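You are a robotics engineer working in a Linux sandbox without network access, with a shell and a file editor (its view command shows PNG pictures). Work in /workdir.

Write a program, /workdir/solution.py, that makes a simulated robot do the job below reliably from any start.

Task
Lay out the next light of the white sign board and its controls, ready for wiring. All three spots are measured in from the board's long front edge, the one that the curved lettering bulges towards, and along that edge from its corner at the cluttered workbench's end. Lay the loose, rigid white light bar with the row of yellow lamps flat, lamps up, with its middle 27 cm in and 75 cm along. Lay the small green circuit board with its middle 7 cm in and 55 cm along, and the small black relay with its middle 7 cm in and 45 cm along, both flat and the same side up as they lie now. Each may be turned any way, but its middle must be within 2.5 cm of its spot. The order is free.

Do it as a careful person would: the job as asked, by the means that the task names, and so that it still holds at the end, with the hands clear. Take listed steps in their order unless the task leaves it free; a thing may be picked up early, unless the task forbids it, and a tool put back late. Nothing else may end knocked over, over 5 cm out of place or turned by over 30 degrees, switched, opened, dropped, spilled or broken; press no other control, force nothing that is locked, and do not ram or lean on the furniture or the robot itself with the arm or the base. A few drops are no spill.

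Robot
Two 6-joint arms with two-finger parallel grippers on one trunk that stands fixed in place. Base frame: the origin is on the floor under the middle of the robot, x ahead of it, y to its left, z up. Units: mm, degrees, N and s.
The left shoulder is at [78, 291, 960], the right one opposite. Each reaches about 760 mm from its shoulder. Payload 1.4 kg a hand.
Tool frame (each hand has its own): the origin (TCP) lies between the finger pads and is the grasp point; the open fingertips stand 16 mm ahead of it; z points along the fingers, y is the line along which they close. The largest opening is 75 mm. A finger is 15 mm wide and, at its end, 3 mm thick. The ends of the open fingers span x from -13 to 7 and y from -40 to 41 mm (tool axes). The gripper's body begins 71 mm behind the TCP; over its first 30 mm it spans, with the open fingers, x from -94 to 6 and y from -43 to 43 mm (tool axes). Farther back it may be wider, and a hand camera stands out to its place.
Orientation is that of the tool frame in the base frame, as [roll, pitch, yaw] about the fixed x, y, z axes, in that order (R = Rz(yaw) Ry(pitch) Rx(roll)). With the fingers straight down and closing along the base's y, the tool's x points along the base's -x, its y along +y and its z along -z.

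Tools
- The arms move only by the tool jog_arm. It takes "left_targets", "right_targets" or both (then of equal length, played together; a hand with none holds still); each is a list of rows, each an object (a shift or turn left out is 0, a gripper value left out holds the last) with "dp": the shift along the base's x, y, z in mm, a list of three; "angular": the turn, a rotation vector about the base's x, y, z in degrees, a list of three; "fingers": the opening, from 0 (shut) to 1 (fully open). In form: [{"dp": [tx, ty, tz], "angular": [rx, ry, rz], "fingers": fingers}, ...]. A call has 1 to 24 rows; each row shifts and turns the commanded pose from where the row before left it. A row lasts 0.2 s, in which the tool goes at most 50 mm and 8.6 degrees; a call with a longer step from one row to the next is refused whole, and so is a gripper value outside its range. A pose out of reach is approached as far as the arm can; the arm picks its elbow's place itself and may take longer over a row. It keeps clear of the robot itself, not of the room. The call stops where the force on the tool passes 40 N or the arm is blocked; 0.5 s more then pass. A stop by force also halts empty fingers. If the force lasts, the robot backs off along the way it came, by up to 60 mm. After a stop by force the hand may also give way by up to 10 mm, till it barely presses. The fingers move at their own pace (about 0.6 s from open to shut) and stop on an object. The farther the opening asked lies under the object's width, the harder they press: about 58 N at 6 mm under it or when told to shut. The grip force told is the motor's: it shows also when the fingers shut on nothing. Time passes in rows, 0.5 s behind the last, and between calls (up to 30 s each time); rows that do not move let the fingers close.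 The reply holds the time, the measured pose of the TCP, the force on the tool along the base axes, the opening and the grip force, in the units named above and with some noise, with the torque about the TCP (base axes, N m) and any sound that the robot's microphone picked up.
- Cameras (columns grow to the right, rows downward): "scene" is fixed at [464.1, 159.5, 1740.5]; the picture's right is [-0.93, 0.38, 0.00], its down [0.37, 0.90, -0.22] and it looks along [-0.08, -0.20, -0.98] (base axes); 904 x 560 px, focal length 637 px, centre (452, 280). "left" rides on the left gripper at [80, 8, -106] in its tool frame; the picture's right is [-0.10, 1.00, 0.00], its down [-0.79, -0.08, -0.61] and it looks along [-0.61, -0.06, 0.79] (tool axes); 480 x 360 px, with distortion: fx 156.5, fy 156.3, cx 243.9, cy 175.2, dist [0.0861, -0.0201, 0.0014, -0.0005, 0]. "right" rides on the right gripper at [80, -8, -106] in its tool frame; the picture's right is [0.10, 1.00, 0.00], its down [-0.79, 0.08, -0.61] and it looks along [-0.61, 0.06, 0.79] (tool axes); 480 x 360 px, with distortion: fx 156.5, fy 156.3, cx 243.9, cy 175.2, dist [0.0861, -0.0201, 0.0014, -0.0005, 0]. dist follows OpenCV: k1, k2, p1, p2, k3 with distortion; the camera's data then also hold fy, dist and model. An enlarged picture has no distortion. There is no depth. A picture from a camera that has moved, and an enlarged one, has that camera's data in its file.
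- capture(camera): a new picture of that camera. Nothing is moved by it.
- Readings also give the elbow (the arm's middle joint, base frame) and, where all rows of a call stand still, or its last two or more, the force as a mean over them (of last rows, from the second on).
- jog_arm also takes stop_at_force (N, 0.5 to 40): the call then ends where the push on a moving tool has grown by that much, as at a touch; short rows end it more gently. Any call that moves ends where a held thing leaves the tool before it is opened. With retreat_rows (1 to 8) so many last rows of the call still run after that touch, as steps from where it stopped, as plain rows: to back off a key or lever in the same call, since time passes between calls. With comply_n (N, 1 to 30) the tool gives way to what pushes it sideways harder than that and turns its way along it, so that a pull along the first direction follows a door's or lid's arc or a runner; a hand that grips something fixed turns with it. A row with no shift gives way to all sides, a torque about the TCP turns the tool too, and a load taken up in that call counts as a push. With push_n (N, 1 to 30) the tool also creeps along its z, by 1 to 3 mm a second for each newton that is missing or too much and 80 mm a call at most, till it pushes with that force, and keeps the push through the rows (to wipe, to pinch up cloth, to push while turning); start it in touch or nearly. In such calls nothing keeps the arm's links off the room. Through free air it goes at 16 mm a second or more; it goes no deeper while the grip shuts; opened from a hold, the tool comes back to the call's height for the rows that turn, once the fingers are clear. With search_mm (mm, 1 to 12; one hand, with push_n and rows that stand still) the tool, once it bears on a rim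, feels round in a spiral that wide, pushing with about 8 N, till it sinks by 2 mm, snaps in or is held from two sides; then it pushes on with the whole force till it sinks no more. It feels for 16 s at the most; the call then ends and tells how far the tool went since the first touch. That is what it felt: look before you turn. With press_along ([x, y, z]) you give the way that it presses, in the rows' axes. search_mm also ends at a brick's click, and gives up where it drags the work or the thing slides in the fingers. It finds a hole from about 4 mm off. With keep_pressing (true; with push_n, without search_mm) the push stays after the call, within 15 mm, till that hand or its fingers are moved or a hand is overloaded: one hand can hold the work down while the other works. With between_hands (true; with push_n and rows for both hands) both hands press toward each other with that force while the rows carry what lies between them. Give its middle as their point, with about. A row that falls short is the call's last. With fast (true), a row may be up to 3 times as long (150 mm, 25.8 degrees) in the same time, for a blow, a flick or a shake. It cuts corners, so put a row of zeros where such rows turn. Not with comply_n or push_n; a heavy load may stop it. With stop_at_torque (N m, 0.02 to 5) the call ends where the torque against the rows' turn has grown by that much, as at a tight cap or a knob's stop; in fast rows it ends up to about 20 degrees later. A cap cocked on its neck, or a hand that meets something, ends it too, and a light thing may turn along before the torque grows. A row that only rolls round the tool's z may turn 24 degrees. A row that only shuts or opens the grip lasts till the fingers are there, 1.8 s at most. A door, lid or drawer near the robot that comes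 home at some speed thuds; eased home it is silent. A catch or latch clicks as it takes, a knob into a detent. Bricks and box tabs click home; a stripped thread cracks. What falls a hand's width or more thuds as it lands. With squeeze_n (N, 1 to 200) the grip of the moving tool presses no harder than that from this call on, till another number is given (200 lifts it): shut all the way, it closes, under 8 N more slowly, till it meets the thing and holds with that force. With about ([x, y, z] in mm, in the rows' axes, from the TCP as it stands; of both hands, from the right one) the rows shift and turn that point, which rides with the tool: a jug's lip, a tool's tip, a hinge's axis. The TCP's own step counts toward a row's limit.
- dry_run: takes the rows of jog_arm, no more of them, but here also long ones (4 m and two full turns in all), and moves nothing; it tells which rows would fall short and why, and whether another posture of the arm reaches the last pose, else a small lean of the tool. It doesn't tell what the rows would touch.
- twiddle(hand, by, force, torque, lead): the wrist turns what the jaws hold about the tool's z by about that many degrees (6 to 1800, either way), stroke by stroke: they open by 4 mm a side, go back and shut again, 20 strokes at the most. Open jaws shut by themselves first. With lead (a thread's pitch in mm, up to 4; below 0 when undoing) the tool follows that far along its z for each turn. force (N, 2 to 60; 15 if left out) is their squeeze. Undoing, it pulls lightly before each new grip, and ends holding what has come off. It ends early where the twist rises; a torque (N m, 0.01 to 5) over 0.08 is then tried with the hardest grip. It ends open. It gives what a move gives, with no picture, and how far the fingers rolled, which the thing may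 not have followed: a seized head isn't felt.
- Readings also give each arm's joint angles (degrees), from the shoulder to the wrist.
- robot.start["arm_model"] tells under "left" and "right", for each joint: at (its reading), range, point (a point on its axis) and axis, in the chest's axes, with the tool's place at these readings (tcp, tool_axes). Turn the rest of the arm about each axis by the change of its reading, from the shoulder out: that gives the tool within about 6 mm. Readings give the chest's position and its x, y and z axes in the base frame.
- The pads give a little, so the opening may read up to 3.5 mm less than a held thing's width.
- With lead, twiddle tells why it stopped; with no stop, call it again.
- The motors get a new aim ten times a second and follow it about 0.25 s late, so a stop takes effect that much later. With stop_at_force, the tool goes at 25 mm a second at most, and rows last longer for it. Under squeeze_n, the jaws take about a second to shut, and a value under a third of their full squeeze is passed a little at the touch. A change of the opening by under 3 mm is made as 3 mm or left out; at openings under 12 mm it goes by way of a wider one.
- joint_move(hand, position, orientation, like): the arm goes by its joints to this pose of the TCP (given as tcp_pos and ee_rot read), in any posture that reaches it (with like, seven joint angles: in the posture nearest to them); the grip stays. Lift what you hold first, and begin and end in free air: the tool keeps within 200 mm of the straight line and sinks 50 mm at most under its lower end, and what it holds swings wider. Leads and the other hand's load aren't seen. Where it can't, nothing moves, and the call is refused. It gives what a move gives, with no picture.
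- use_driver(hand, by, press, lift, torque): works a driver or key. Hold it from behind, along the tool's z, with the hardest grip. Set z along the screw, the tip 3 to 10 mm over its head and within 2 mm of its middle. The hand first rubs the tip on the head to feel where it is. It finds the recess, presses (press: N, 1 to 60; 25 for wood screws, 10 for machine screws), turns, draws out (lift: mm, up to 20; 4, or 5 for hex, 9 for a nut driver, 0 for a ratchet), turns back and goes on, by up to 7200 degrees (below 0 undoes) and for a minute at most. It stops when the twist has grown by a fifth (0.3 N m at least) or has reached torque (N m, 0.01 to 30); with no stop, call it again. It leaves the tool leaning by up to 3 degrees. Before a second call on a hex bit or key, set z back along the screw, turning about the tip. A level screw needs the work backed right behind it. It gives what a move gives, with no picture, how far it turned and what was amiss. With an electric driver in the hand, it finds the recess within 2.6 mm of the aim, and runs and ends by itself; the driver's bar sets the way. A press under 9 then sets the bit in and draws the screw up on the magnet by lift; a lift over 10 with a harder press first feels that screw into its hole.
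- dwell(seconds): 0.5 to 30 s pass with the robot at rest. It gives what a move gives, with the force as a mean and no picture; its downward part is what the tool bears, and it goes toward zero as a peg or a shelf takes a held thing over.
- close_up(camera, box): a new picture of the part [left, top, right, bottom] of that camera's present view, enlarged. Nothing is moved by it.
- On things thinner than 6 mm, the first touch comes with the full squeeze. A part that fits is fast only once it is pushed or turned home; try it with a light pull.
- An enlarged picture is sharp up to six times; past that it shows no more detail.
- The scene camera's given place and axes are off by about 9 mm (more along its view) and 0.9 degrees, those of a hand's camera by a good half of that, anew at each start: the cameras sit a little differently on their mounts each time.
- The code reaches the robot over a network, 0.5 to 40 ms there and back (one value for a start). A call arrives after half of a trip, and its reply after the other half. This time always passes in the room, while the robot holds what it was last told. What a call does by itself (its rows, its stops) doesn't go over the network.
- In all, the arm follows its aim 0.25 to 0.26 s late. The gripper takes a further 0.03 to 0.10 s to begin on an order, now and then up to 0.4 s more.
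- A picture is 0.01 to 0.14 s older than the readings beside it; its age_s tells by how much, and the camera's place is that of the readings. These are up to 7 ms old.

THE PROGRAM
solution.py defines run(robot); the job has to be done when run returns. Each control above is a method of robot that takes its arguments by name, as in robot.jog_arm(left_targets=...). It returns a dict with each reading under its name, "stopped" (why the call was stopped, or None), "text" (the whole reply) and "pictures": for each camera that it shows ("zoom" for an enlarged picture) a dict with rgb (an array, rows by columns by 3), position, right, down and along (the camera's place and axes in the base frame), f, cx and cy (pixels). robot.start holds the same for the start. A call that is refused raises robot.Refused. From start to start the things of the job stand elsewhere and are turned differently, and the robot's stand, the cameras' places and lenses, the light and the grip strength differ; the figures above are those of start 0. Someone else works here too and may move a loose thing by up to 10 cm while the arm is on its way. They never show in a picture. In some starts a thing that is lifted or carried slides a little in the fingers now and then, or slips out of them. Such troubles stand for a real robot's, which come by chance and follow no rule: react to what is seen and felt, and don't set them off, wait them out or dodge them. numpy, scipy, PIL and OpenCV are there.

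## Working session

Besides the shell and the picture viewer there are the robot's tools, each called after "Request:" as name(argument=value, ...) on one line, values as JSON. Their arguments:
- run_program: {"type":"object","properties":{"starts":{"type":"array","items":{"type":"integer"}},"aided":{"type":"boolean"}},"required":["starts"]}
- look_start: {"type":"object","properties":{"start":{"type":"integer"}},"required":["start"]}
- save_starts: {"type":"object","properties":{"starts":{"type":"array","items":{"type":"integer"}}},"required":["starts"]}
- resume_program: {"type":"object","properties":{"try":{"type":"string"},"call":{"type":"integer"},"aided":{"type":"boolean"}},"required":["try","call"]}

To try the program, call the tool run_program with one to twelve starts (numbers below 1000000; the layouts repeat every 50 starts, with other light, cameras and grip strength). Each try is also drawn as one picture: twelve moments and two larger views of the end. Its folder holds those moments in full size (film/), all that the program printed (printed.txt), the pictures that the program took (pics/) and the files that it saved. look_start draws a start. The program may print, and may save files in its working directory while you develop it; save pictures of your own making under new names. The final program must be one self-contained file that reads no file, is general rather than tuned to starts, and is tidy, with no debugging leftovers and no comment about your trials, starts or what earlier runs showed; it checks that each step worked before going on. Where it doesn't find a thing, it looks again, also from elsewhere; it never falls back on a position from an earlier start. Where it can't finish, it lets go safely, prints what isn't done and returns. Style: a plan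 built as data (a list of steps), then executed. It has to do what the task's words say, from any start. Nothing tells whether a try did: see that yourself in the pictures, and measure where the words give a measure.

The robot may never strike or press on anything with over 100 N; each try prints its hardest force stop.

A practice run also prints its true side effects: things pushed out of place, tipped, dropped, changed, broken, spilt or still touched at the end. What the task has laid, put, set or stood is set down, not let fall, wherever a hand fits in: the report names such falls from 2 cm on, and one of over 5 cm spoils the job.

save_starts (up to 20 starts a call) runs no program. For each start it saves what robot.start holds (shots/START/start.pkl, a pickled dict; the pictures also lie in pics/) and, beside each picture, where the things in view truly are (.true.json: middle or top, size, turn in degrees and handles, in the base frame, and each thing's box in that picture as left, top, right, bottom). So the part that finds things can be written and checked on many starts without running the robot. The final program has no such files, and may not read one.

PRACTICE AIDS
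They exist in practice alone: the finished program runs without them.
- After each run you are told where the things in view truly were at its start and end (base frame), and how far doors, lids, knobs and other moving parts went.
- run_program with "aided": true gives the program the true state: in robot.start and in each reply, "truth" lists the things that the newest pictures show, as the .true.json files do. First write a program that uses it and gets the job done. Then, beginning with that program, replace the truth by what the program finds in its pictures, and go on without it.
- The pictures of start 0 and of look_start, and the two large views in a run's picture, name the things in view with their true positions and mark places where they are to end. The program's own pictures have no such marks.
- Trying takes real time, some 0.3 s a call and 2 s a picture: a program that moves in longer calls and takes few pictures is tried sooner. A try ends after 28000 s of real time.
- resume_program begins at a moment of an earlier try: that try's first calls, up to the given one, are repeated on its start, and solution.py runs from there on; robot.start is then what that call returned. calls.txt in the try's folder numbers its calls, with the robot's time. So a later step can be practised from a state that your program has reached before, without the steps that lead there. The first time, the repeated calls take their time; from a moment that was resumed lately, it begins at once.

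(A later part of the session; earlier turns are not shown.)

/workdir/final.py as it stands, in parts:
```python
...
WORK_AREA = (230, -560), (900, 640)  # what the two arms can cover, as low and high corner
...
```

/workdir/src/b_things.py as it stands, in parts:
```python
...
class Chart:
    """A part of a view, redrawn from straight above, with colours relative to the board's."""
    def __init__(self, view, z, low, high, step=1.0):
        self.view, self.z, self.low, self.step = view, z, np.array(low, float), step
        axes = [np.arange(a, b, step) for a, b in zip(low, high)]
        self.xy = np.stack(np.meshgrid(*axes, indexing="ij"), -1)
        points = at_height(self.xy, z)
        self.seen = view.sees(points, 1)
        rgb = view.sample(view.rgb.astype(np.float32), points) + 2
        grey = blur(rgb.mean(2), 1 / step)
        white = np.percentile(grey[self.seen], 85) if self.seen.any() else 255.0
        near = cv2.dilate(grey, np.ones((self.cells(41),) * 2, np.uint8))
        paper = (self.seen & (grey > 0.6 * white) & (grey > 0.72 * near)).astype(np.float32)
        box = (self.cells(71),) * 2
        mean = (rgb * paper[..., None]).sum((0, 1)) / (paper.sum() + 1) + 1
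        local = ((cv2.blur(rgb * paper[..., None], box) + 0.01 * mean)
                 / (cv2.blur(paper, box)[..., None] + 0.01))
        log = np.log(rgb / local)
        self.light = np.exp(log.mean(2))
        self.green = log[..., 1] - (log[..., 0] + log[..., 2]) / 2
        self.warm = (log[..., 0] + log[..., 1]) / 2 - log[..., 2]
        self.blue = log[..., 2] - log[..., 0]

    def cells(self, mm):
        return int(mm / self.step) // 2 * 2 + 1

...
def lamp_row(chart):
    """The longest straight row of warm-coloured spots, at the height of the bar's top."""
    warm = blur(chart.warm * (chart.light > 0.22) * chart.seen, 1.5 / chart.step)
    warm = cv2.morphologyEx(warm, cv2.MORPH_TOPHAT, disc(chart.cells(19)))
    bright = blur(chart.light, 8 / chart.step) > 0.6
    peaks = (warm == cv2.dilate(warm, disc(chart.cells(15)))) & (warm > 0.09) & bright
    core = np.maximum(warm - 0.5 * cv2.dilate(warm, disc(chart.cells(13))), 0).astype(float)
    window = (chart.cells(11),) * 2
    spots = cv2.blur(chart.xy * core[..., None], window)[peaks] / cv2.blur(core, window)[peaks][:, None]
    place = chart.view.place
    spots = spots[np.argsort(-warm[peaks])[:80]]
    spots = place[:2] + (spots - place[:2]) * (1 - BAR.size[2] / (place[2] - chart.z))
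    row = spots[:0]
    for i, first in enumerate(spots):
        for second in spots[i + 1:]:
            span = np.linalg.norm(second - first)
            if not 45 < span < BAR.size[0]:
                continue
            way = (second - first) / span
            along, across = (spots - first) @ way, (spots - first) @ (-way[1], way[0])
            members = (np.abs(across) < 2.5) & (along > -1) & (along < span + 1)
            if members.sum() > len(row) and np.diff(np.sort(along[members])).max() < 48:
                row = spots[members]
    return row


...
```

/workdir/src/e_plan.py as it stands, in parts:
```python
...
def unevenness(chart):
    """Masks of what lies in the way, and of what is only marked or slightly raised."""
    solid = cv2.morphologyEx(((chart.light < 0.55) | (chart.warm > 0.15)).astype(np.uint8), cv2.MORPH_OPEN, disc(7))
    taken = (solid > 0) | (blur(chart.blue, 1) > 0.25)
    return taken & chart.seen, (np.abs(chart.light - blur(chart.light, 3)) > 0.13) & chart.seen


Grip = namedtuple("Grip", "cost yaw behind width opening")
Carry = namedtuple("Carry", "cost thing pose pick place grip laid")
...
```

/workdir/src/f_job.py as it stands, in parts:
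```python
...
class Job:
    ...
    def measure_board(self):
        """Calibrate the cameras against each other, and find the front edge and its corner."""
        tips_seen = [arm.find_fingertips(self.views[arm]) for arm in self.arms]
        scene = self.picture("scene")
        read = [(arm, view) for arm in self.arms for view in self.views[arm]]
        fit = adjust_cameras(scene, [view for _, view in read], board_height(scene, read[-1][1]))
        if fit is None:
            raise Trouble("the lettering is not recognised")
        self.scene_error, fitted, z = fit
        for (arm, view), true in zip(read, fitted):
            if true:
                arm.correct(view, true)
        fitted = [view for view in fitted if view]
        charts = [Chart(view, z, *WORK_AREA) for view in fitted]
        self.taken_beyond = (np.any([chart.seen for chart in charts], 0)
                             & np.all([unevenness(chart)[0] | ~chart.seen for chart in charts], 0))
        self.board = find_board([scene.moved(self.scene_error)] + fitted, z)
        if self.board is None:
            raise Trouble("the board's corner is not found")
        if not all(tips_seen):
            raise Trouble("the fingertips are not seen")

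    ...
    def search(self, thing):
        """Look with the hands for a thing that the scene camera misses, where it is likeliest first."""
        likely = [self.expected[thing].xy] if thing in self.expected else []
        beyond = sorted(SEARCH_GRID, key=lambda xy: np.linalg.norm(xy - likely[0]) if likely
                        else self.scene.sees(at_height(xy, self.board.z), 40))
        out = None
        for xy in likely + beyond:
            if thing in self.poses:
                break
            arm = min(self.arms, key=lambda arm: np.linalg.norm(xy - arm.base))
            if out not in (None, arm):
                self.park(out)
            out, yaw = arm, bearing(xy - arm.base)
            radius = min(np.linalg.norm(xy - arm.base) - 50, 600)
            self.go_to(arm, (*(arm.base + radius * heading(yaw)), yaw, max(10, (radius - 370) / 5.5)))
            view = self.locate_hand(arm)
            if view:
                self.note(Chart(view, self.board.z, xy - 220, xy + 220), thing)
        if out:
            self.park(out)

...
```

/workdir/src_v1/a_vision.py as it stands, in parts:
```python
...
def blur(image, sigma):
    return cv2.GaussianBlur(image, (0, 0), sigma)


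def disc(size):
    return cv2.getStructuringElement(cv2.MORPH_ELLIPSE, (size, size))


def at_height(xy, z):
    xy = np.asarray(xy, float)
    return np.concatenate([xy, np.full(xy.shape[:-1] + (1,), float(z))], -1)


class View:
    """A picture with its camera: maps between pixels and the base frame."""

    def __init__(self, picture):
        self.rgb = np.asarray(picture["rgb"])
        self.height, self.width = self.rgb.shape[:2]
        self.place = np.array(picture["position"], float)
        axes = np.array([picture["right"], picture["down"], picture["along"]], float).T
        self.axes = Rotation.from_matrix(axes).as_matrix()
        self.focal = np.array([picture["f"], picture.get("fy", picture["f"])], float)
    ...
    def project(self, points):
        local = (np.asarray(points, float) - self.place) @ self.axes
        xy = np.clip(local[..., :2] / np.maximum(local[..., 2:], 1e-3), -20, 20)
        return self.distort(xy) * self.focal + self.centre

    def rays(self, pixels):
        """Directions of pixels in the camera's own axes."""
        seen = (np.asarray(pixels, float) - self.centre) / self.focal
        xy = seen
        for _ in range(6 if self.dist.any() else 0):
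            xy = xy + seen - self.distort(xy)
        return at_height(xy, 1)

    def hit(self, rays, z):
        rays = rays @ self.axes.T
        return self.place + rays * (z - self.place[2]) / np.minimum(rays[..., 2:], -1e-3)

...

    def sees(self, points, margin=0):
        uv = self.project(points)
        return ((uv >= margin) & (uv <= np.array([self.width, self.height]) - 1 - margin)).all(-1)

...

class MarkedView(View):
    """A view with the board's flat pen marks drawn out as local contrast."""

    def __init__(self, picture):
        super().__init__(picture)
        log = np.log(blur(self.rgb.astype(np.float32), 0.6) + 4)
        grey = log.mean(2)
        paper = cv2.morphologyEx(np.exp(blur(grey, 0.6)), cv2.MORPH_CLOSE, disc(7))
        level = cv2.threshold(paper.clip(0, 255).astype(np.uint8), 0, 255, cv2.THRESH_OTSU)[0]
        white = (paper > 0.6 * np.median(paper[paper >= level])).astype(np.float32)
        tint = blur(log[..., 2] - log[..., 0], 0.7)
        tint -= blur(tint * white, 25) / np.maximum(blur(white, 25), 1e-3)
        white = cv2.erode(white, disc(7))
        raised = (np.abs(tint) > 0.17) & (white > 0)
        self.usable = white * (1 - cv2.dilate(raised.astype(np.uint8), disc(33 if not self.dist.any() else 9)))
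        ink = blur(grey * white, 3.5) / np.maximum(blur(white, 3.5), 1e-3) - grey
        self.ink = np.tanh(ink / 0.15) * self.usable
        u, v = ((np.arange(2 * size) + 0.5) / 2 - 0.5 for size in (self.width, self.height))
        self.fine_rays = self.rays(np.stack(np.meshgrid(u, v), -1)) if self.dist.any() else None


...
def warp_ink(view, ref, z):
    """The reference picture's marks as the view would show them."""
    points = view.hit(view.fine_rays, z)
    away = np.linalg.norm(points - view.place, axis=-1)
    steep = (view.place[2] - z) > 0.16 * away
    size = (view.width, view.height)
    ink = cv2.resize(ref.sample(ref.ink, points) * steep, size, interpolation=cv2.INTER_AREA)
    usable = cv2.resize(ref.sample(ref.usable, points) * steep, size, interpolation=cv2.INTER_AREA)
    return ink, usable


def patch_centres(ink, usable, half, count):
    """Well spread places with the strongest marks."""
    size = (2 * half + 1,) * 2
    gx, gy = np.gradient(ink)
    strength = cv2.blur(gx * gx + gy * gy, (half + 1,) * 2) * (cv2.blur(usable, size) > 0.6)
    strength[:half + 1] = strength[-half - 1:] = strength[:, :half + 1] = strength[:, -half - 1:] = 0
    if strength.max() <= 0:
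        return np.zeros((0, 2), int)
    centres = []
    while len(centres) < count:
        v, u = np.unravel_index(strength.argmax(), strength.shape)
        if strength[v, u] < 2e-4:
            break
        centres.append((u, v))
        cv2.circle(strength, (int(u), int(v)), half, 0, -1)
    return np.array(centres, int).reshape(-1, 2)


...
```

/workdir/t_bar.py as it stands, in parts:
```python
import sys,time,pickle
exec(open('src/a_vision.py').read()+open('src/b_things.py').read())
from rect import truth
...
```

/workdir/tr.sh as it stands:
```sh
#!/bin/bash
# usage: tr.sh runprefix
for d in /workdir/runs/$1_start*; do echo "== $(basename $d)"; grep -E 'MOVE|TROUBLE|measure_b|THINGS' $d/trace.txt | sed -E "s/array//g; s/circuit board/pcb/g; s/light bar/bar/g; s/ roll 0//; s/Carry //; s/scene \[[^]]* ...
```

Request:
run_program(starts=[1,3,5,6,8,9,10,11,12,13,52,64])

```text
start 1: the program ran to its end; ended at 241 s after 155 calls; force stops 0; side effects: none; picture: runs/007_start1/film.png
truly, at the start (base frame, mm): small green circuit board middle [669.0, 47.0, 824.0], turned 62.0 degrees; sign board top [790.0, -100.0, 820.0], turned -90.0 degrees; small black relay middle [526.0, -155.0, 824.0], turned -74.0 degrees; warm white light bar middle [439.0, 101.0, 823.0], turned -90.0 degrees; curled blue liner scrap middle [555.0, -419.0, 834.0], its own corners [[588.0, -492.0, 837.0], [585.0, -389.0, 829.0], [589.0, -387.0, 827.0], [588.0, -487.0, 837.0]], 66% lying open
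truly, at the end (base frame, mm): small green circuit board middle [450.0, -166.0, 824.0], turned 40.0 degrees; sign board top [790.0, -100.0, 820.0], turned -90.0 degrees; small black relay middle [452.0, -264.0, 824.0], turned 6.0 degrees; warm white light bar middle [651.0, 35.0, 823.0], turned -54.0 degrees; curled blue liner scrap middle [555.0, -419.0, 834.0], its own corners [[588.0, -492.0, 837.0], [585.0, -389.0, 829.0], [589.0, -387.0, 827.0], [588.0, -487.0, 837.0]], 66% lying open
Breaking off: the relay is not in the fingers
Done: the relay lies 4 mm from its spot.
Done: the circuit board lies 4 mm from its spot.
Done: the light bar lies 4 mm from its spot.

start 3: the program ran to its end; ended at 205 s after 126 calls; force stops 0; side effects: none; picture: runs/007_start3/film.png
truly, at the start (base frame, mm): small green circuit board middle [535.0, 11.0, 824.0], turned -133.0 degrees; sign board top [740.0, 0.0, 820.0], turned -90.0 degrees; small black relay middle [473.0, -50.0, 824.0], turned 173.0 degrees; warm white light bar middle [494.0, 208.0, 824.0], turned -90.0 degrees; curled blue liner scrap middle [505.0, -319.0, 834.0], its own corners [[538.0, -392.0, 837.0], [535.0, -289.0, 829.0], [539.0, -287.0, 827.0], [538.0, -387.0, 837.0]], 66% lying open; self-adhesive light strip middle [633.0, -290.0, 829.0], its own corners [[602.0, -295.0, 821.0], [981.0, -155.0, 823.0], [981.0, -155.0, 829.0], [600.0, -300.0, 821.0]], 98% lying open; blue backing liner middle [635.0, -290.0, 829.0], its own corners [[562.0, -279.0, 826.0], [980.0, -154.0, 823.0], [980.0, -154.0, 829.0], [561.0, -283.0, 822.0]], 99% lying open
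truly, at the end (base frame, mm): small green circuit board middle [399.0, -64.0, 824.0], turned -137.0 degrees; sign board top [740.0, 0.0, 820.0], turned -90.0 degrees; small black relay middle [395.0, -161.0, 824.0], turned -157.0 degrees; warm white light bar middle [598.0, 140.0, 823.0], turned -62.0 degrees; curled blue liner scrap middle [505.0, -319.0, 834.0], its own corners [[538.0, -392.0, 837.0], [535.0, -289.0, 829.0], [539.0, -287.0, 827.0], [538.0, -387.0, 837.0]], 66% lying open
truly, parts that move: black smartphone side button slides from 0 (shut) to 1 (open) mm: -0 at the start, -0 to -0 on the way, -0 at the end
Breaking off: the light bar is not where it was
Done: the relay lies 2 mm from its spot.
Done: the circuit board lies 4 mm from its spot.
Done: the light bar lies 1 mm from its spot.

start 5: the program ran to its end; ended at 188 s after 123 calls; force stops 0; side effects: none; picture: runs/007_start5/film.png
truly, at the start (base frame, mm): small green circuit board middle [548.0, -147.0, 824.0], turned -107.0 degrees; sign board top [740.0, -50.0, 820.0], turned -90.0 degrees; small black relay middle [644.0, -179.0, 824.0], turned 143.0 degrees; warm white light bar middle [378.0, 295.0, 823.0], turned -90.0 degrees; curled blue liner scrap middle [505.0, -369.0, 834.0], its own corners [[538.0, -442.0, 837.0], [535.0, -339.0, 829.0], [539.0, -337.0, 827.0], [538.0, -437.0, 837.0]], 66% lying open
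truly, at the end (base frame, mm): small green circuit board middle [399.0, -110.0, 824.0], turned -152.0 degrees; sign board top [740.0, -50.0, 820.0], turned -90.0 degrees; small black relay middle [400.0, -209.0, 824.0], turned -166.0 degrees; warm white light bar middle [602.0, 88.0, 823.0], turned 113.0 degrees; curled blue liner scrap middle [505.0, -369.0, 834.0], its own corners [[538.0, -442.0, 837.0], [535.0, -339.0, 829.0], [539.0, -337.0, 827.0], [538.0, -437.0, 837.0]], 66% lying open
truly, parts that move: black smartphone side button slides from 0 (shut) to 1 (open) mm: -0 at the start, -0 to -0 on the way, -0 at the end
Done: the relay lies 4 mm from its spot.
Done: the circuit board lies 2 mm from its spot.
Done: the light bar lies 4 mm from its spot.

start 6: the program ran to its end; ended at 227 s after 151 calls; force stops 0; side effects: none; picture: runs/007_start6/film.png
truly, at the start (base frame, mm): small green circuit board middle [601.0, 93.0, 824.0], turned -119.0 degrees; sign board top [740.0, -50.0, 820.0], turned -90.0 degrees; small black relay middle [619.0, -4.0, 824.0], turned 123.0 degrees; warm white light bar middle [362.0, 62.0, 823.0], turned -90.0 degrees; curled blue liner scrap middle [505.0, -369.0, 834.0], its own corners [[538.0, -442.0, 837.0], [535.0, -339.0, 829.0], [539.0, -337.0, 827.0], [538.0, -437.0, 837.0]], 66% lying open; self-adhesive light strip middle [633.0, -340.0, 829.0], its own corners [[602.0, -345.0, 821.0], [981.0, -205.0, 823.0], [981.0, -205.0, 829.0], [600.0, -350.0, 821.0]], 98% lying open; blue backing liner middle [635.0, -340.0, 829.0], its own corners [[562.0, -329.0, 826.0], [980.0, -204.0, 823.0], [980.0, -204.0, 829.0], [561.0, -333.0, 822.0]], 99% lying open
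truly, at the end (base frame, mm): small green circuit board middle [399.0, -114.0, 824.0], turned -141.0 degrees; sign board top [740.0, -50.0, 820.0], turned -90.0 degrees; small black relay middle [400.0, -211.0, 824.0], turned 123.0 degrees; warm white light bar middle [600.0, 93.0, 823.0], turned -66.0 degrees; curled blue liner scrap middle [505.0, -369.0, 834.0], its own corners [[538.0, -442.0, 837.0], [535.0, -339.0, 829.0], [539.0, -337.0, 827.0], [538.0, -437.0, 837.0]], 66% lying open
truly, parts that move: black smartphone side button slides from 0 (shut) to 1 (open) mm: -0 at the start, -0 to -0 on the way, -0 at the end
Breaking off: the left arm stopped in row 6 (left hand): the held thing left the tool; the commanded pose is now the measured one
Done: the relay lies 2 mm from its spot.
Done: the circuit board lies 4 mm from its spot.
Done: the light bar lies 4 mm from its spot.

start 8: the program ran to its end; ended at 225 s after 146 calls; force stops 0; side effects: none; picture: runs/007_start8/film.png
truly, at the start (base frame, mm): small green circuit board middle [610.0, 34.0, 824.0], turned 57.0 degrees; sign board top [690.0, -50.0, 820.0], turned -90.0 degrees; small black relay middle [665.0, -188.0, 824.0], turned -1.0 degrees; warm white light bar middle [427.0, 156.0, 824.0], turned -90.0 degrees; curled blue liner scrap middle [455.0, -369.0, 834.0], its own corners [[488.0, -442.0, 837.0], [485.0, -339.0, 829.0], [489.0, -337.0, 827.0], [488.0, -437.0, 837.0]], 66% lying open; self-adhesive light strip middle [583.0, -340.0, 829.0], its own corners [[552.0, -345.0, 821.0], [931.0, -205.0, 823.0], [931.0, -205.0, 829.0], [550.0, -350.0, 821.0]], 98% lying open; blue backing liner middle [585.0, -340.0, 829.0], its own corners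 [[512.0, -329.0, 826.0], [930.0, -204.0, 823.0], [930.0, -204.0, 829.0], [511.0, -333.0, 822.0]], 99% lying open
truly, at the end (base frame, mm): small green circuit board middle [349.0, -108.0, 824.0], turned 34.0 degrees; sign board top [690.0, -50.0, 820.0], turned -90.0 degrees; small black relay middle [352.0, -209.0, 824.0], turned 17.0 degrees; warm white light bar middle [555.0, 84.0, 823.0], turned -68.0 degrees; curled blue liner scrap middle [455.0, -369.0, 834.0], its own corners [[488.0, -442.0, 837.0], [485.0, -339.0, 829.0], [489.0, -337.0, 827.0], [488.0, -437.0, 837.0]], 66% lying open; self-adhesive light strip middle [583.0, -340.0, 829.0], its own corners [[552.0, -345.0, 821.0], [931.0, -205.0, 823.0], [931.0, -205.0, 829.0], [550.0, -350.0, 821.0]], 98% lying open; blue backing liner middle [585.0, -340.0, 829.0], its own corners [[512.0, -329.0, 826.0], [930.0, -204.0, 823.0], [930.0, -204.0, 829.0], [511.0, -333.0, 822.0]], 99% lying open
truly, parts that move: black smartphone side button slides from 0 (shut) to 1 (open) mm: -0 at the start, -0 to -0 on the way, -0 at the end
Breaking off: the left arm stopped in row 6 (left hand): the held thing left the tool; the commanded pose is now the measured one
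Done: the relay lies 6 mm from its spot.
Done: the circuit board lies 4 mm from its spot.
Done: the light bar lies 9 mm from its spot.

start 9: the program ran to its end; ended at 276 s after 185 calls; force stops 0; side effects: none; picture: runs/007_start9/film.png
truly, at the start (base frame, mm): small green circuit board middle [619.0, 146.0, 824.0], turned 97.0 degrees; sign board top [740.0, 0.0, 820.0], turned -90.0 degrees; small black relay middle [503.0, -99.0, 824.0], turned 123.0 degrees; warm white light bar middle [355.0, 94.0, 823.0], turned -90.0 degrees; curled blue liner scrap middle [505.0, -319.0, 834.0], its own corners [[538.0, -392.0, 837.0], [535.0, -289.0, 829.0], [539.0, -287.0, 827.0], [538.0, -387.0, 837.0]], 66% lying open; self-adhesive light strip middle [633.0, -290.0, 829.0], its own corners [[602.0, -295.0, 821.0], [981.0, -155.0, 823.0], [981.0, -155.0, 829.0], [600.0, -300.0, 821.0]], 98% lying open; blue backing liner middle [635.0, -290.0, 829.0], its own corners [[562.0, -279.0, 826.0], [980.0, -154.0, 823.0], [980.0, -154.0, 829.0], [561.0, -283.0, 822.0]], 99% lying open
truly, at the end (base frame, mm): small green circuit board middle [400.0, -67.0, 824.0], turned 42.0 degrees; sign board top [740.0, 0.0, 820.0], turned -90.0 degrees; small black relay middle [397.0, -163.0, 824.0], turned -159.0 degrees; warm white light bar middle [599.0, 137.0, 823.0], turned -62.0 degrees; curled blue liner scrap middle [505.0, -319.0, 834.0], its own corners [[538.0, -392.0, 837.0], [535.0, -289.0, 829.0], [539.0, -287.0, 827.0], [538.0, -387.0, 837.0]], 66% lying open
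truly, parts that move: black smartphone side button slides from 0 (shut) to 1 (open) mm: -0 at the start, -0 to -0 on the way, -0 at the end
Breaking off: the left arm stopped in row 1 (left hand): the held thing left the tool; the commanded pose is now the measured one
Breaking off: the circuit board is not where it was
Breaking off: the left arm stopped in row 6 (left hand): the held thing left the tool; the commanded pose is now the measured one
Done: the relay lies 2 mm from its spot.
Done: the circuit board lies 3 mm from its spot.
Done: the light bar lies 3 mm from its spot.

start 10: the program did not end by itself; ended at 32 s after 18 calls; force stops 0; side effects: none; picture: runs/007_start10/film.png
truly, at the start (base frame, mm): small green circuit board middle [442.0, -33.0, 824.0], turned 168.0 degrees; sign board top [690.0, -50.0, 820.0], turned -90.0 degrees; small black relay middle [619.0, -50.0, 824.0], turned 64.0 degrees; warm white light bar middle [439.0, 146.0, 824.0], turned -90.0 degrees; curled blue liner scrap middle [455.0, -369.0, 834.0], its own corners [[488.0, -442.0, 837.0], [485.0, -339.0, 829.0], [489.0, -337.0, 827.0], [488.0, -437.0, 837.0]], 66% lying open; self-adhesive light strip middle [583.0, -340.0, 829.0], its own corners [[552.0, -345.0, 821.0], [931.0, -205.0, 823.0], [931.0, -205.0, 829.0], [550.0, -350.0, 821.0]], 98% lying open; blue backing liner middle [585.0, -340.0, 829.0], its own corners [[512.0, -329.0, 826.0], [930.0, -204.0, 823.0], [930.0, -204.0, 829.0], [511.0, -333.0, 822.0]], 99% lying open
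truly, at the end (base frame, mm): small green circuit board middle [442.0, -33.0, 824.0], turned 168.0 degrees; sign board top [690.0, -50.0, 820.0], turned -90.0 degrees; small black relay middle [619.0, -50.0, 824.0], turned 64.0 degrees; warm white light bar middle [439.0, 146.0, 824.0], turned -90.0 degrees; curled blue liner scrap middle [455.0, -369.0, 834.0], its own corners [[488.0, -442.0, 837.0], [485.0, -339.0, 829.0], [489.0, -337.0, 827.0], [488.0, -437.0, 837.0]], 66% lying open; self-adhesive light strip middle [583.0, -340.0, 829.0], its own corners [[552.0, -345.0, 821.0], [931.0, -205.0, 823.0], [931.0, -205.0, 829.0], [550.0, -350.0, 821.0]], 98% lying open; blue backing liner middle [585.0, -340.0, 829.0], its own corners [[512.0, -329.0, 826.0], [930.0, -204.0, 823.0], [930.0, -204.0, 829.0], [511.0, -333.0, 822.0]], 99% lying open

start 11: the program ran to its end; ended at 175 s after 115 calls; force stops 0; side effects: none; picture: runs/007_start11/film.png
truly, at the start (base frame, mm): small green circuit board middle [446.0, -112.0, 824.0], turned 136.0 degrees; sign board top [690.0, -50.0, 820.0], turned -90.0 degrees; small black relay middle [660.0, -70.0, 824.0], turned 105.0 degrees; warm white light bar middle [339.0, 206.0, 823.0], turned -90.0 degrees; curled blue liner scrap middle [455.0, -369.0, 834.0], its own corners [[488.0, -442.0, 837.0], [485.0, -339.0, 829.0], [489.0, -337.0, 827.0], [488.0, -437.0, 837.0]], 66% lying open; self-adhesive light strip middle [583.0, -340.0, 829.0], its own corners [[552.0, -345.0, 821.0], [931.0, -205.0, 823.0], [931.0, -205.0, 829.0], [550.0, -350.0, 821.0]], 98% lying open; blue backing liner middle [585.0, -340.0, 829.0], its own corners [[512.0, -329.0, 826.0], [930.0, -204.0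, 823.0], [930.0, -204.0, 829.0], [511.0, -333.0, 822.0]], 99% lying open
truly, at the end (base frame, mm): small green circuit board middle [348.0, -111.0, 824.0], turned -148.0 degrees; sign board top [690.0, -50.0, 820.0], turned -90.0 degrees; small black relay middle [356.0, -215.0, 824.0], turned 107.0 degrees; warm white light bar middle [546.0, 87.0, 823.0], turned -69.0 degrees; curled blue liner scrap middle [455.0, -369.0, 834.0], its own corners [[488.0, -442.0, 837.0], [485.0, -339.0, 829.0], [489.0, -337.0, 827.0], [488.0, -437.0, 837.0]], 66% lying open; self-adhesive light strip middle [583.0, -340.0, 829.0], its own corners [[552.0, -345.0, 821.0], [931.0, -205.0, 823.0], [931.0, -205.0, 829.0], [550.0, -350.0, 821.0]], 98% lying open; blue backing liner middle [585.0, -340.0, 829.0], its own corners [[512.0, -329.0, 826.0], [930.0, -204.0, 823.0], [930.0, -204.0, 829.0], [511.0, -333.0, 822.0]], 99% lying open
truly, parts that move: black smartphone side button slides from 0 (shut) to 1 (open) mm: -0 at the start, -0 to -0 on the way, -0 at the end
Done: the relay lies 9 mm from its spot.
Done: the circuit board lies 2 mm from its spot.
Done: the light bar lies 2 mm from its spot.

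start 12: the program ran to its end; ended at 200 s after 134 calls; force stops 0; side effects: none; picture: runs/007_start12/film.png
truly, at the start (base frame, mm): small green circuit board middle [549.0, -20.0, 824.0], turned -114.0 degrees; sign board top [690.0, -50.0, 820.0], turned -90.0 degrees; small black relay middle [472.0, -62.0, 824.0], turned -121.0 degrees; warm white light bar middle [384.0, 154.0, 823.0], turned -90.0 degrees; curled blue liner scrap middle [455.0, -369.0, 834.0], its own corners [[488.0, -442.0, 837.0], [485.0, -339.0, 829.0], [489.0, -337.0, 827.0], [488.0, -437.0, 837.0]], 66% lying open; self-adhesive light strip middle [583.0, -340.0, 829.0], its own corners [[552.0, -345.0, 821.0], [931.0, -205.0, 823.0], [931.0, -205.0, 829.0], [550.0, -350.0, 821.0]], 98% lying open; blue backing liner middle [585.0, -340.0, 829.0], its own corners [[512.0, -329.0, 826.0], [930.0, -204.0, 823.0], [930.0, -204.0, 829.0], [511.0, -333.0, 822.0]], 99% lying open
truly, at the end (base frame, mm): small green circuit board middle [347.0, -113.0, 824.0], turned -149.0 degrees; small black relay middle [347.0, -215.0, 824.0], turned -164.0 degrees; warm white light bar middle [549.0, 85.0, 823.0], turned -69.0 degrees; curled blue liner scrap middle [455.0, -369.0, 834.0], its own corners [[488.0, -442.0, 837.0], [485.0, -339.0, 829.0], [489.0, -337.0, 827.0], [488.0, -437.0, 837.0]], 66% lying open; self-adhesive light strip middle [583.0, -340.0, 829.0], its own corners [[552.0, -345.0, 821.0], [931.0, -205.0, 823.0], [931.0, -205.0, 829.0], [550.0, -350.0, 821.0]], 98% lying open; blue backing liner middle [585.0, -340.0, 829.0], its own corners [[512.0, -329.0, 826.0], [930.0, -204.0, 823.0], [930.0, -204.0, 829.0], [511.0, -333.0, 822.0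]], 99% lying open
truly, parts that move: black smartphone side button slides from 0 (shut) to 1 (open) mm: -0 at the start, -0 to -0 on the way, -0 at the end
Done: the relay lies 2 mm from its spot.
Done: the circuit board lies 0 mm from its spot.
Done: the light bar lies 2 mm from its spot.

start 13: the program ran to its end; ended at 187 s after 120 calls; force stops 0; side effects: none; picture: runs/007_start13/film.png
truly, at the start (base frame, mm): small green circuit board middle [577.0, 20.0, 824.0], turned -130.0 degrees; sign board top [740.0, -50.0, 820.0], turned -90.0 degrees; small black relay middle [525.0, -60.0, 824.0], turned -38.0 degrees; warm white light bar middle [411.0, 58.0, 823.0], turned -90.0 degrees; curled blue liner scrap middle [505.0, -369.0, 834.0], its own corners [[538.0, -442.0, 837.0], [535.0, -339.0, 829.0], [539.0, -337.0, 827.0], [538.0, -437.0, 837.0]], 66% lying open; self-adhesive light strip middle [633.0, -340.0, 829.0], its own corners [[602.0, -345.0, 821.0], [981.0, -205.0, 823.0], [981.0, -205.0, 829.0], [600.0, -350.0, 821.0]], 98% lying open; blue backing liner middle [635.0, -340.0, 829.0], its own corners [[562.0, -329.0, 826.0], [980.0, -204.0, 823.0], [980.0, -204.0, 829.0], [561.0, -333.0, 822.0]], 99% lying open
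truly, at the end (base frame, mm): small green circuit board middle [398.0, -119.0, 824.0], turned -141.0 degrees; sign board top [740.0, -50.0, 820.0], turned -90.0 degrees; small black relay middle [399.0, -213.0, 824.0], turned 15.0 degrees; warm white light bar middle [597.0, 88.0, 823.0], turned -66.0 degrees; curled blue liner scrap middle [505.0, -369.0, 834.0], its own corners [[538.0, -442.0, 837.0], [535.0, -339.0, 829.0], [539.0, -337.0, 827.0], [538.0, -437.0, 837.0]], 66% lying open
truly, parts that move: black smartphone side button slides from 0 (shut) to 1 (open) mm: -0 at the start, -0 to -0 on the way, -0 at the end
Done: the relay lies 1 mm from its spot.
Done: the circuit board lies 5 mm from its spot.
Done: the light bar lies 2 mm from its spot.

start 52: the program did not end by itself; ended at 33 s after 19 calls; force stops 0; side effects: none; picture: runs/007_start52/film.png
truly, at the start (base frame, mm): small green circuit board middle [661.0, -19.0, 824.0], turned -99.0 degrees; sign board top [790.0, -50.0, 820.0], turned -90.0 degrees; small black relay middle [767.0, -164.0, 824.0], turned 59.0 degrees; warm white light bar middle [534.0, 96.0, 824.0], turned -90.0 degrees; curled blue liner scrap middle [555.0, -369.0, 834.0], its own corners [[588.0, -442.0, 837.0], [585.0, -339.0, 829.0], [589.0, -337.0, 827.0], [588.0, -437.0, 837.0]], 66% lying open
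truly, at the end (base frame, mm): small green circuit board middle [661.0, -19.0, 824.0], turned -99.0 degrees; sign board top [790.0, -50.0, 820.0], turned -90.0 degrees; small black relay middle [767.0, -164.0, 824.0], turned 59.0 degrees; warm white light bar middle [534.0, 96.0, 824.0], turned -90.0 degrees; curled blue liner scrap middle [555.0, -369.0, 834.0], its own corners [[588.0, -442.0, 837.0], [585.0, -339.0, 829.0], [589.0, -337.0, 827.0], [588.0, -437.0, 837.0]], 66% lying open

start 64: the program ran to its end; ended at 189 s after 118 calls; force stops 0; side effects: none; picture: runs/007_start64/film.png
truly, at the start (base frame, mm): small green circuit board middle [527.0, -13.0, 824.0], turned 148.0 degrees; sign board top [740.0, 0.0, 820.0], turned -90.0 degrees; small black relay middle [585.0, 32.0, 824.0], turned 134.0 degrees; warm white light bar middle [367.0, 340.0, 823.0], turned -90.0 degrees; curled blue liner scrap middle [505.0, -319.0, 834.0], its own corners [[538.0, -392.0, 837.0], [535.0, -289.0, 829.0], [539.0, -287.0, 827.0], [538.0, -387.0, 837.0]], 66% lying open; self-adhesive light strip middle [633.0, -290.0, 829.0], its own corners [[602.0, -295.0, 821.0], [981.0, -155.0, 823.0], [981.0, -155.0, 829.0], [600.0, -300.0, 821.0]], 98% lying open; blue backing liner middle [635.0, -290.0, 829.0], its own corners [[562.0, -279.0, 826.0], [980.0, -154.0, 823.0], [980.0, -154.0, 829.0], [561.0, -283.0, 822.0]], 99% lying open
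truly, at the end (base frame, mm): small green circuit board middle [401.0, -66.0, 824.0], turned 132.0 degrees; sign board top [740.0, 0.0, 820.0], turned -90.0 degrees; small black relay middle [401.0, -167.0, 824.0], turned 125.0 degrees; warm white light bar middle [598.0, 137.0, 824.0], turned 148.0 degrees; curled blue liner scrap middle [505.0, -319.0, 834.0], its own corners [[538.0, -392.0, 837.0], [535.0, -289.0, 829.0], [539.0, -287.0, 827.0], [538.0, -387.0, 837.0]], 66% lying open
truly, parts that move: black smartphone side button slides from 0 (shut) to 1 (open) mm: -0 at the start, -0 to -0 on the way, -0 at the end
Done: the relay lies 7 mm from its spot.
Done: the circuit board lies 6 mm from its spot.
Done: the light bar lies 2 mm from its spot.
```

```bash
cd /workdir && for s in 10 52; do tail -12 runs/007_start$s/printed.txt; tail -5 runs/007_start$s/trace.txt | cut -c1-200; ls runs/007_start$s; done; ./tr.sh 007 110 | grep -v measure_b
```

```text
      reg 128/131
      reg 127/130
      reg 109/123
      reg 93/110
      reg 119/124
calls.txt
film
film.png
pics
printed.txt
solution.py
trace.txt
      reg 69/78
      reg 78/90
      reg 79/99
      reg 88/98
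      reg 70/82
calls.txt
film
film.png
pics
printed.txt
solution.py
trace.txt
== 007_start1
MOVE relay cost 22 right@[ 526.2 -148.9] yaw 15 lean 10 -> [ 450.8 -259.8] 96  0.3s
   TROUBLE the relay is not in the fingers
MOVE relay cost 26 right@[ 526.5 -148.2] yaw -68 lean 10 -> [ 450.8 -259.8] 96  0.3s
MOVE pcb cost 59 left@[666.9  53.3] yaw -27 lean 46 -> [ 449.3 -159.8] 40  0.3s
MOVE bar cost 68 left@[436.3 103.4] yaw -89 lean 43 -> [646.2  43.2] 126  1.0s
== 007_start10
== 007_start11
MOVE relay cost 58 right@[661.3 -68.1] yaw 16 lean 46 -> [ 349.  -213.4] 17  0.2s
MOVE pcb cost 16 right@[ 447.1 -111.4] yaw -43 lean 10 -> [ 348.4 -113.4] -147  0.6s
MOVE bar cost 37 left@[338. 206.] yaw -90 lean 22 -> [547.3  87.8] 111  1.0s
== 007_start12
MOVE relay cost 20 right@[478.5 -57.3] yaw 61 lean 10 -> [ 357.  -210.9] 107  0.8s
MOVE pcb cost 30 right@[555.2 -14.8] yaw 68 lean 28 -> [ 355.4 -110.9] 33  0.6s
MOVE bar cost 38 left@[386.9 181.7] yaw -89 lean 16 -> [552.1  92.3] 112  1.0s
== 007_start13
MOVE relay cost 31 right@[524.9 -62. ] yaw -35 lean 22 -> [ 395.5 -215.1] 104  0.6s
MOVE pcb cost 37 left@[578.   16.8] yaw -41 lean 28 -> [ 396.7 -115.1] 39  0.5s
MOVE bar cost 46 left@[412.2  56.4] yaw -91 lean 34 -> [599.1  82.5] 113  1.1s
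== 007_start3
MOVE relay cost 27 right@[477.1 -51.8] yaw -9 lean 10 -> [ 401. -162.] 112  0.6s
MOVE pcb cost 39 left@[539.    8.5] yaw -44 lean 25 -> [401.5 -62. ] 43  0.8s
MOVE bar cost 57 left@[499.  179.9] yaw 90 lean 25 -> [602.6 136.9] -62  0.6s
   TROUBLE the bar is not where it was
MOVE bar cost 57 left@[499.3 255. ] yaw -90 lean 19 -> [602.6 136.9] 118  0.5s
== 007_start5
MOVE relay cost 51 right@[ 649. -182.] yaw -34 lean 40 -> [ 402.4 -215.2] 104  0.3s
MOVE pcb cost 33 right@[ 552.7 -150.7] yaw 73 lean 16 -> [ 402.3 -115.2] 28  0.4s
MOVE bar cost 55 left@[382.  290.6] yaw 90 lean 37 -> [601.9  85.1] -67  1.2s
== 007_start52
== 007_start6
MOVE relay cost 44 left@[619.3  -9.5] yaw -59 lean 43 -> [ 396.3 -213.7] 33  0.5s
MOVE pcb cost 39 left@[602.   87.8] yaw -29 lean 28 -> [ 397.  -113.7] 39  0.4s
MOVE bar cost 45 left@[362.6  58.8] yaw -90 lean 34 -> [598.5  84.8] 113  1.1s
   TROUBLE the left arm stopped in row 6 (left hand): the held thing left the tool; the commanded pose is now 
MOVE bar cost 45 left@[406.4  50.5] yaw -87 lean 34 -> [598.5  84.8] 113  1.2s
== 007_start64
MOVE relay cost 35 left@[586.9  28.7] yaw -44 lean 31 -> [ 399.3 -164.4] 36  0.6s
MOVE pcb cost 34 left@[528.8 -16.2] yaw -32 lean 25 -> [399.3 -64.4] -47  0.7s
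MOVE bar cost 71 left@[368.6 312.1] yaw 90 lean 19 -> [599.3 135.6] -32  0.7s
== 007_start8
MOVE relay cost 38 right@[ 669.5 -187.6] yaw -3 lean 37 -> [ 352.  -207.9] 108  0.2s
MOVE pcb cost 47 right@[617.7  34.8] yaw 56 lean 46 -> [ 353.3 -107.9] 33  0.4s
MOVE bar cost 43 left@[436.2 183.9] yaw -91 lean 22 -> [555.8  89.6] 112  1.0s
   TROUBLE the left arm stopped in row 6 (left hand): the held thing left the tool; the commanded pose is now 
MOVE bar cost 49 left@[474.2 189.5] yaw -84 lean 13 -> [555.8  89.6] 112  1.0s
== 007_start9
MOVE relay cost 29 right@[ 498.9 -100.6] yaw -53 lean 10 -> [ 393.2 -166.1] 112  0.4s
MOVE pcb cost 37 left@[614.3 144.9] yaw 7 lean 28 -> [393.1 -66.1] 42  0.3s
   TROUBLE the left arm stopped in row 1 (left hand): the held thing left the tool; the commanded pose is now 
MOVE pcb cost 51 left@[609.5 145.5] yaw -76 lean 37 -> [393.1 -66.1] 122  0.3s
   TROUBLE the pcb is not where it was
MOVE pcb cost 69 left@[609.5 145.5] yaw 4 lean 25 -> [393.1 -66.1] 42  0.4s
MOVE bar cost 44 left@[350.3  92.5] yaw -90 lean 25 -> [592.9 134.1] 118  0.8s
   TROUBLE the left arm stopped in row 6 (left hand): the held thing left the tool; the commanded pose is now 
MOVE bar cost 51 left@[469.7 120.8] yaw -75 lean 22 -> [592.9 134.1] 118  1.0s
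```

```bash
cd /workdir && for s in 10 52; do echo "-- $s"; cat runs/007_start$s/printed.txt; tail -3 runs/007_start$s/calls.txt | cut -c1-200; ls -la runs/007_start$s/pics | head -20; grep -c reg runs/007_start$s/trace.txt; done; grep cpu runs/007*/trace.txt; free -m; nproc; ulimit -a | head -20
```

```text
-- 10
16 26.5 s capture
17 31.8 s jog_arm
18 31.8 s capture
total 3460
drwxr-xr-x 2 agent agent   4096 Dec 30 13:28 .
drwxr-xr-x 4 agent agent   4096 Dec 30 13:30 ..
-rw-r--r-- 1 agent agent    277 Jan  1  1970 000_left.json
-rw-r--r-- 1 agent agent 257783 Jan  1  1970 000_left.png
-rw-r--r-- 1 agent agent    276 Jan  1  1970 000_right.json
-rw-r--r-- 1 agent agent 255240 Jan  1  1970 000_right.png
-rw-r--r-- 1 agent agent    195 Jan  1  1970 000_scene.json
-rw-r--r-- 1 agent agent 708000 Jan  1  1970 000_scene.png
-rw-r--r-- 1 agent agent    277 Jan  1  1970 005_right.json
-rw-r--r-- 1 agent agent 261828 Jan  1  1970 005_right.png
-rw-r--r-- 1 agent agent    277 Jan  1  1970 008_right.json
-rw-r--r-- 1 agent agent 261630 Jan  1  1970 008_right.png
-rw-r--r-- 1 agent agent    274 Jan  1  1970 010_right.json
-rw-r--r-- 1 agent agent 258325 Jan  1  1970 010_right.png
-rw-r--r-- 1 agent agent    273 Jan  1  1970 015_left.json
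-rw-r--r-- 1 agent agent 256140 Jan  1  1970 015_left.png
-rw-r--r-- 1 agent agent    276 Jan  1  1970 018_left.json
-rw-r--r-- 1 agent agent 259762 Jan  1  1970 018_left.png
-rw-r--r-- 1 agent agent    276 Jan  1  1970 020_left.json
12
-- 52
17 27.2 s capture
18 32.5 s jog_arm
19 32.6 s capture
total 3288
drwxr-xr-x 2 agent agent   4096 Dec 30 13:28 .
drwxr-xr-x 4 agent agent   4096 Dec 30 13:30 ..
-rw-r--r-- 1 agent agent    275 Jan  1  1970 000_left.json
-rw-r--r-- 1 agent agent 198726 Jan  1  1970 000_left.png
-rw-r--r-- 1 agent agent    275 Jan  1  1970 000_right.json
-rw-r--r-- 1 agent agent 213182 Jan  1  1970 000_right.png
-rw-r--r-- 1 agent agent    195 Jan  1  1970 000_scene.json
-rw-r--r-- 1 agent agent 817976 Jan  1  1970 000_scene.png
-rw-r--r-- 1 agent agent    278 Jan  1  1970 007_right.json
-rw-r--r-- 1 agent agent 221350 Jan  1  1970 007_right.png
-rw-r--r-- 1 agent agent    277 Jan  1  1970 009_right.json
-rw-r--r-- 1 agent agent 216368 Jan  1  1970 009_right.png
-rw-r--r-- 1 agent agent    277 Jan  1  1970 011_right.json
-rw-r--r-- 1 agent agent 220181 Jan  1  1970 011_right.png
-rw-r--r-- 1 agent agent    276 Jan  1  1970 016_left.json
-rw-r--r-- 1 agent agent 197873 Jan  1  1970 016_left.png
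-rw-r--r-- 1 agent agent    273 Jan  1  1970 019_left.json
-rw-r--r-- 1 agent agent 204758 Jan  1  1970 019_left.png
-rw-r--r-- 1 agent agent    275 Jan  1  1970 021_left.json
12
runs/007_start1/trace.txt:cpu 40.695031837
runs/007_start11/trace.txt:cpu 33.749900974
runs/007_start12/trace.txt:cpu 37.440402187
runs/007_start13/trace.txt:cpu 34.353721688
runs/007_start3/trace.txt:cpu 35.156586377
runs/007_start5/trace.txt:cpu 33.594402319
runs/007_start6/trace.txt:cpu 36.246483145
runs/007_start64/trace.txt:cpu 33.366361731
runs/007_start8/trace.txt:cpu 36.324710364
runs/007_start9/trace.txt:cpu 40.721838367
               total        used        free      shared  buff/cache   available
Mem:            3984         331        3353          13         520        3652
Swap:              0           0           0
2
real-time non-blocking time  (microseconds, -R) unlimited
core file size              (blocks, -c) 0
data seg size               (kbytes, -d) unlimited
scheduling priority                 (-e) 0
file size                   (blocks, -f) unlimited
pending signals                     (-i) 15873
max locked memory           (kbytes, -l) 8192
max memory size             (kbytes, -m) unlimited
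open files                          (-n) 20000
pipe size                (512 bytes, -p) 8
POSIX message queues         (bytes, -q) 819200
real-time priority                  (-r) 0
stack size                  (kbytes, -s) 8192
cpu time                   (seconds, -t) unlimited
max user processes                  (-u) 15873
virtual memory              (kbytes, -v) unlimited
file locks                          (-x) unlimited
```

```bash
cd /workdir && python3 - <<'E'
p='src/a_vision.py'; s=open(p).read()
s=s.replace('''class View:
    """A picture with its camera''','''def in_strips(function, grid):
    """A function of a large grid of points, worked out strip by strip to save memory."""
    return np.concatenate([function(strip).astype(np.float32) for strip in np.array_split(grid, 16)])


def sample(image, pixels):
    return cv2.remap(image, pixels, None, cv2.INTER_LINEAR)


class View:
    """A picture with its camera''')
a=s.index('    def sees(self'); b=s.index('class MarkedView')
s=s[:a]+'''    def contains(self, pixels, margin):
        return ((pixels >= margin) & (pixels < np.array([self.width, self.height]) - margin)).all(-1)


'''+s[b:]
s=s.replace('''        u, v = ((np.arange(2 * size) + 0.5) / 2 - 0.5 for size in (self.width, self.height))
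        self.fine_rays = self.rays(np.stack(np.meshgrid(u, v), -1)) if self.dist.any() else None
''','''
    def fine_rays(self):
        """Rays through the picture at twice its resolution; the same for all pictures of one lens."""
        lens = (*self.focal, *self.centre, *self.dist)
        if lens not in self.rays_by_lens:
            u, v = ((np.arange(2 * size) + 0.5) / 2 - 0.5 for size in (self.width, self.height))
            self.rays_by_lens[lens] = in_strips(self.rays, np.stack(np.meshgrid(u, v), -1))
        return self.rays_by_lens[lens]
''')
s=s.replace('''drawn out as local contrast."""

''','''drawn out as local contrast."""

    rays_by_lens = {}

''')
a=s.index('    points = view.hit(view.fine_rays, z)'); b=s.index('def patch_centres')
s=s[:a]+'''    def in_reference(rays):
        points = view.hit(rays, z)
        steep = view.place[2] - z > 0.16 * np.linalg.norm(points - view.place, axis=-1, keepdims=True)
        return np.where(steep, ref.project(points), -9)

    pixels = in_strips(in_reference, view.fine_rays())
    return [cv2.resize(sample(image, pixels), (view.width, view.height), interpolation=cv2.INTER_AREA)
            for image in (ref.ink, ref.usable)]


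'''+s[b:]
s=s.replace('''as the view would show them."""
    def''','''as the view would show them, and where they are usable."""
    def''')
open(p,'w').write(s)
p='src/b_things.py'; s=open(p).read()
s=s.replace('''        axes = [np.arange(a, b, step) for a, b in zip(low, high)]
        self.xy = np.stack(np.meshgrid(*axes, indexing="ij"), -1)
        points = at_height(self.xy, z)
        self.seen = view.sees(points, 1)
        rgb = view.sample(view.rgb.astype(np.float32), points) + 2
''','''        axes = [np.arange(a, b, step).astype(np.float32) for a, b in zip(low, high)]
        self.xy = np.stack(np.meshgrid(*axes, indexing="ij"), -1)
        pixels = in_strips(lambda xy: view.project(at_height(xy, z)), self.xy)
        self.seen = view.contains(pixels, 2)
        rgb = sample(view.rgb.astype(np.float32), pixels) + 2
''')
s=s.replace('''    core = np.maximum(warm - 0.5 * cv2.dilate(warm, disc(chart.cells(13))), 0).astype(float)
    window = (chart.cells(11),) * 2
    spots = cv2.blur(chart.xy * core[..., None], window)[peaks] / cv2.blur(core, window)[peaks][:, None]
''','''    core = np.maximum(warm - 0.5 * cv2.dilate(warm, disc(chart.cells(13))), 0)
    window = (chart.cells(11),) * 2
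    spots = cv2.blur(chart.xy * core[..., None], window)[peaks] / cv2.blur(core, window)[peaks][:, None]
''')
open(p,'w').write(s)
p='src/f_job.py'; s=open(p).read()
s=s.replace('''        charts = [Chart(view, z, *WORK_AREA) for view in fitted]
        self.taken_beyond = (np.any([chart.seen for chart in charts], 0)
                             & np.all([unevenness(chart)[0] | ~chart.seen for chart in charts], 0))
''','''        self.taken_beyond = taken_in_all(fitted, z)
''')
s=s.replace("else self.scene.sees(at_height(xy, self.board.z), 40))","else self.scene.contains(self.scene.project(at_height(xy, self.board.z)), 40))")
open(p,'w').write(s)
p='src/e_plan.py'; s=open(p).read()
s=s.replace('''Grip = namedtuple(''','''def taken_in_all(views, z):
    """Mask of the places that look taken in every view that shows them."""
    seen = free = False
    for view in views:
        chart = Chart(view, z, *WORK_AREA)
        seen, free = seen | chart.seen, free | (chart.seen & ~unevenness(chart)[0])
    return seen & ~free


Grip = namedtuple(''')
open(p,'w').write(s)
E
sed -i 's/^r=R(sys.argv\[1\]); job=Job(r);/r=R(sys.argv[1]); job=Job(r)\nfor a in job.arms: a.reading=dict(a.reading,**{a.side+"_opening":50})\n/; s/^ print(.loaded/print("loaded/' t3.py; sed -i "s/print(\"loaded',/print('loaded',/" t3.py; sed -i "s/^ print('loaded/print('loaded/" t3.py; python3 t3.py runs/007_start11
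```

```text
base (93, 93)
loaded (110, 110)
views (129, 129)
measured (238, 156)
(238, 218)
```

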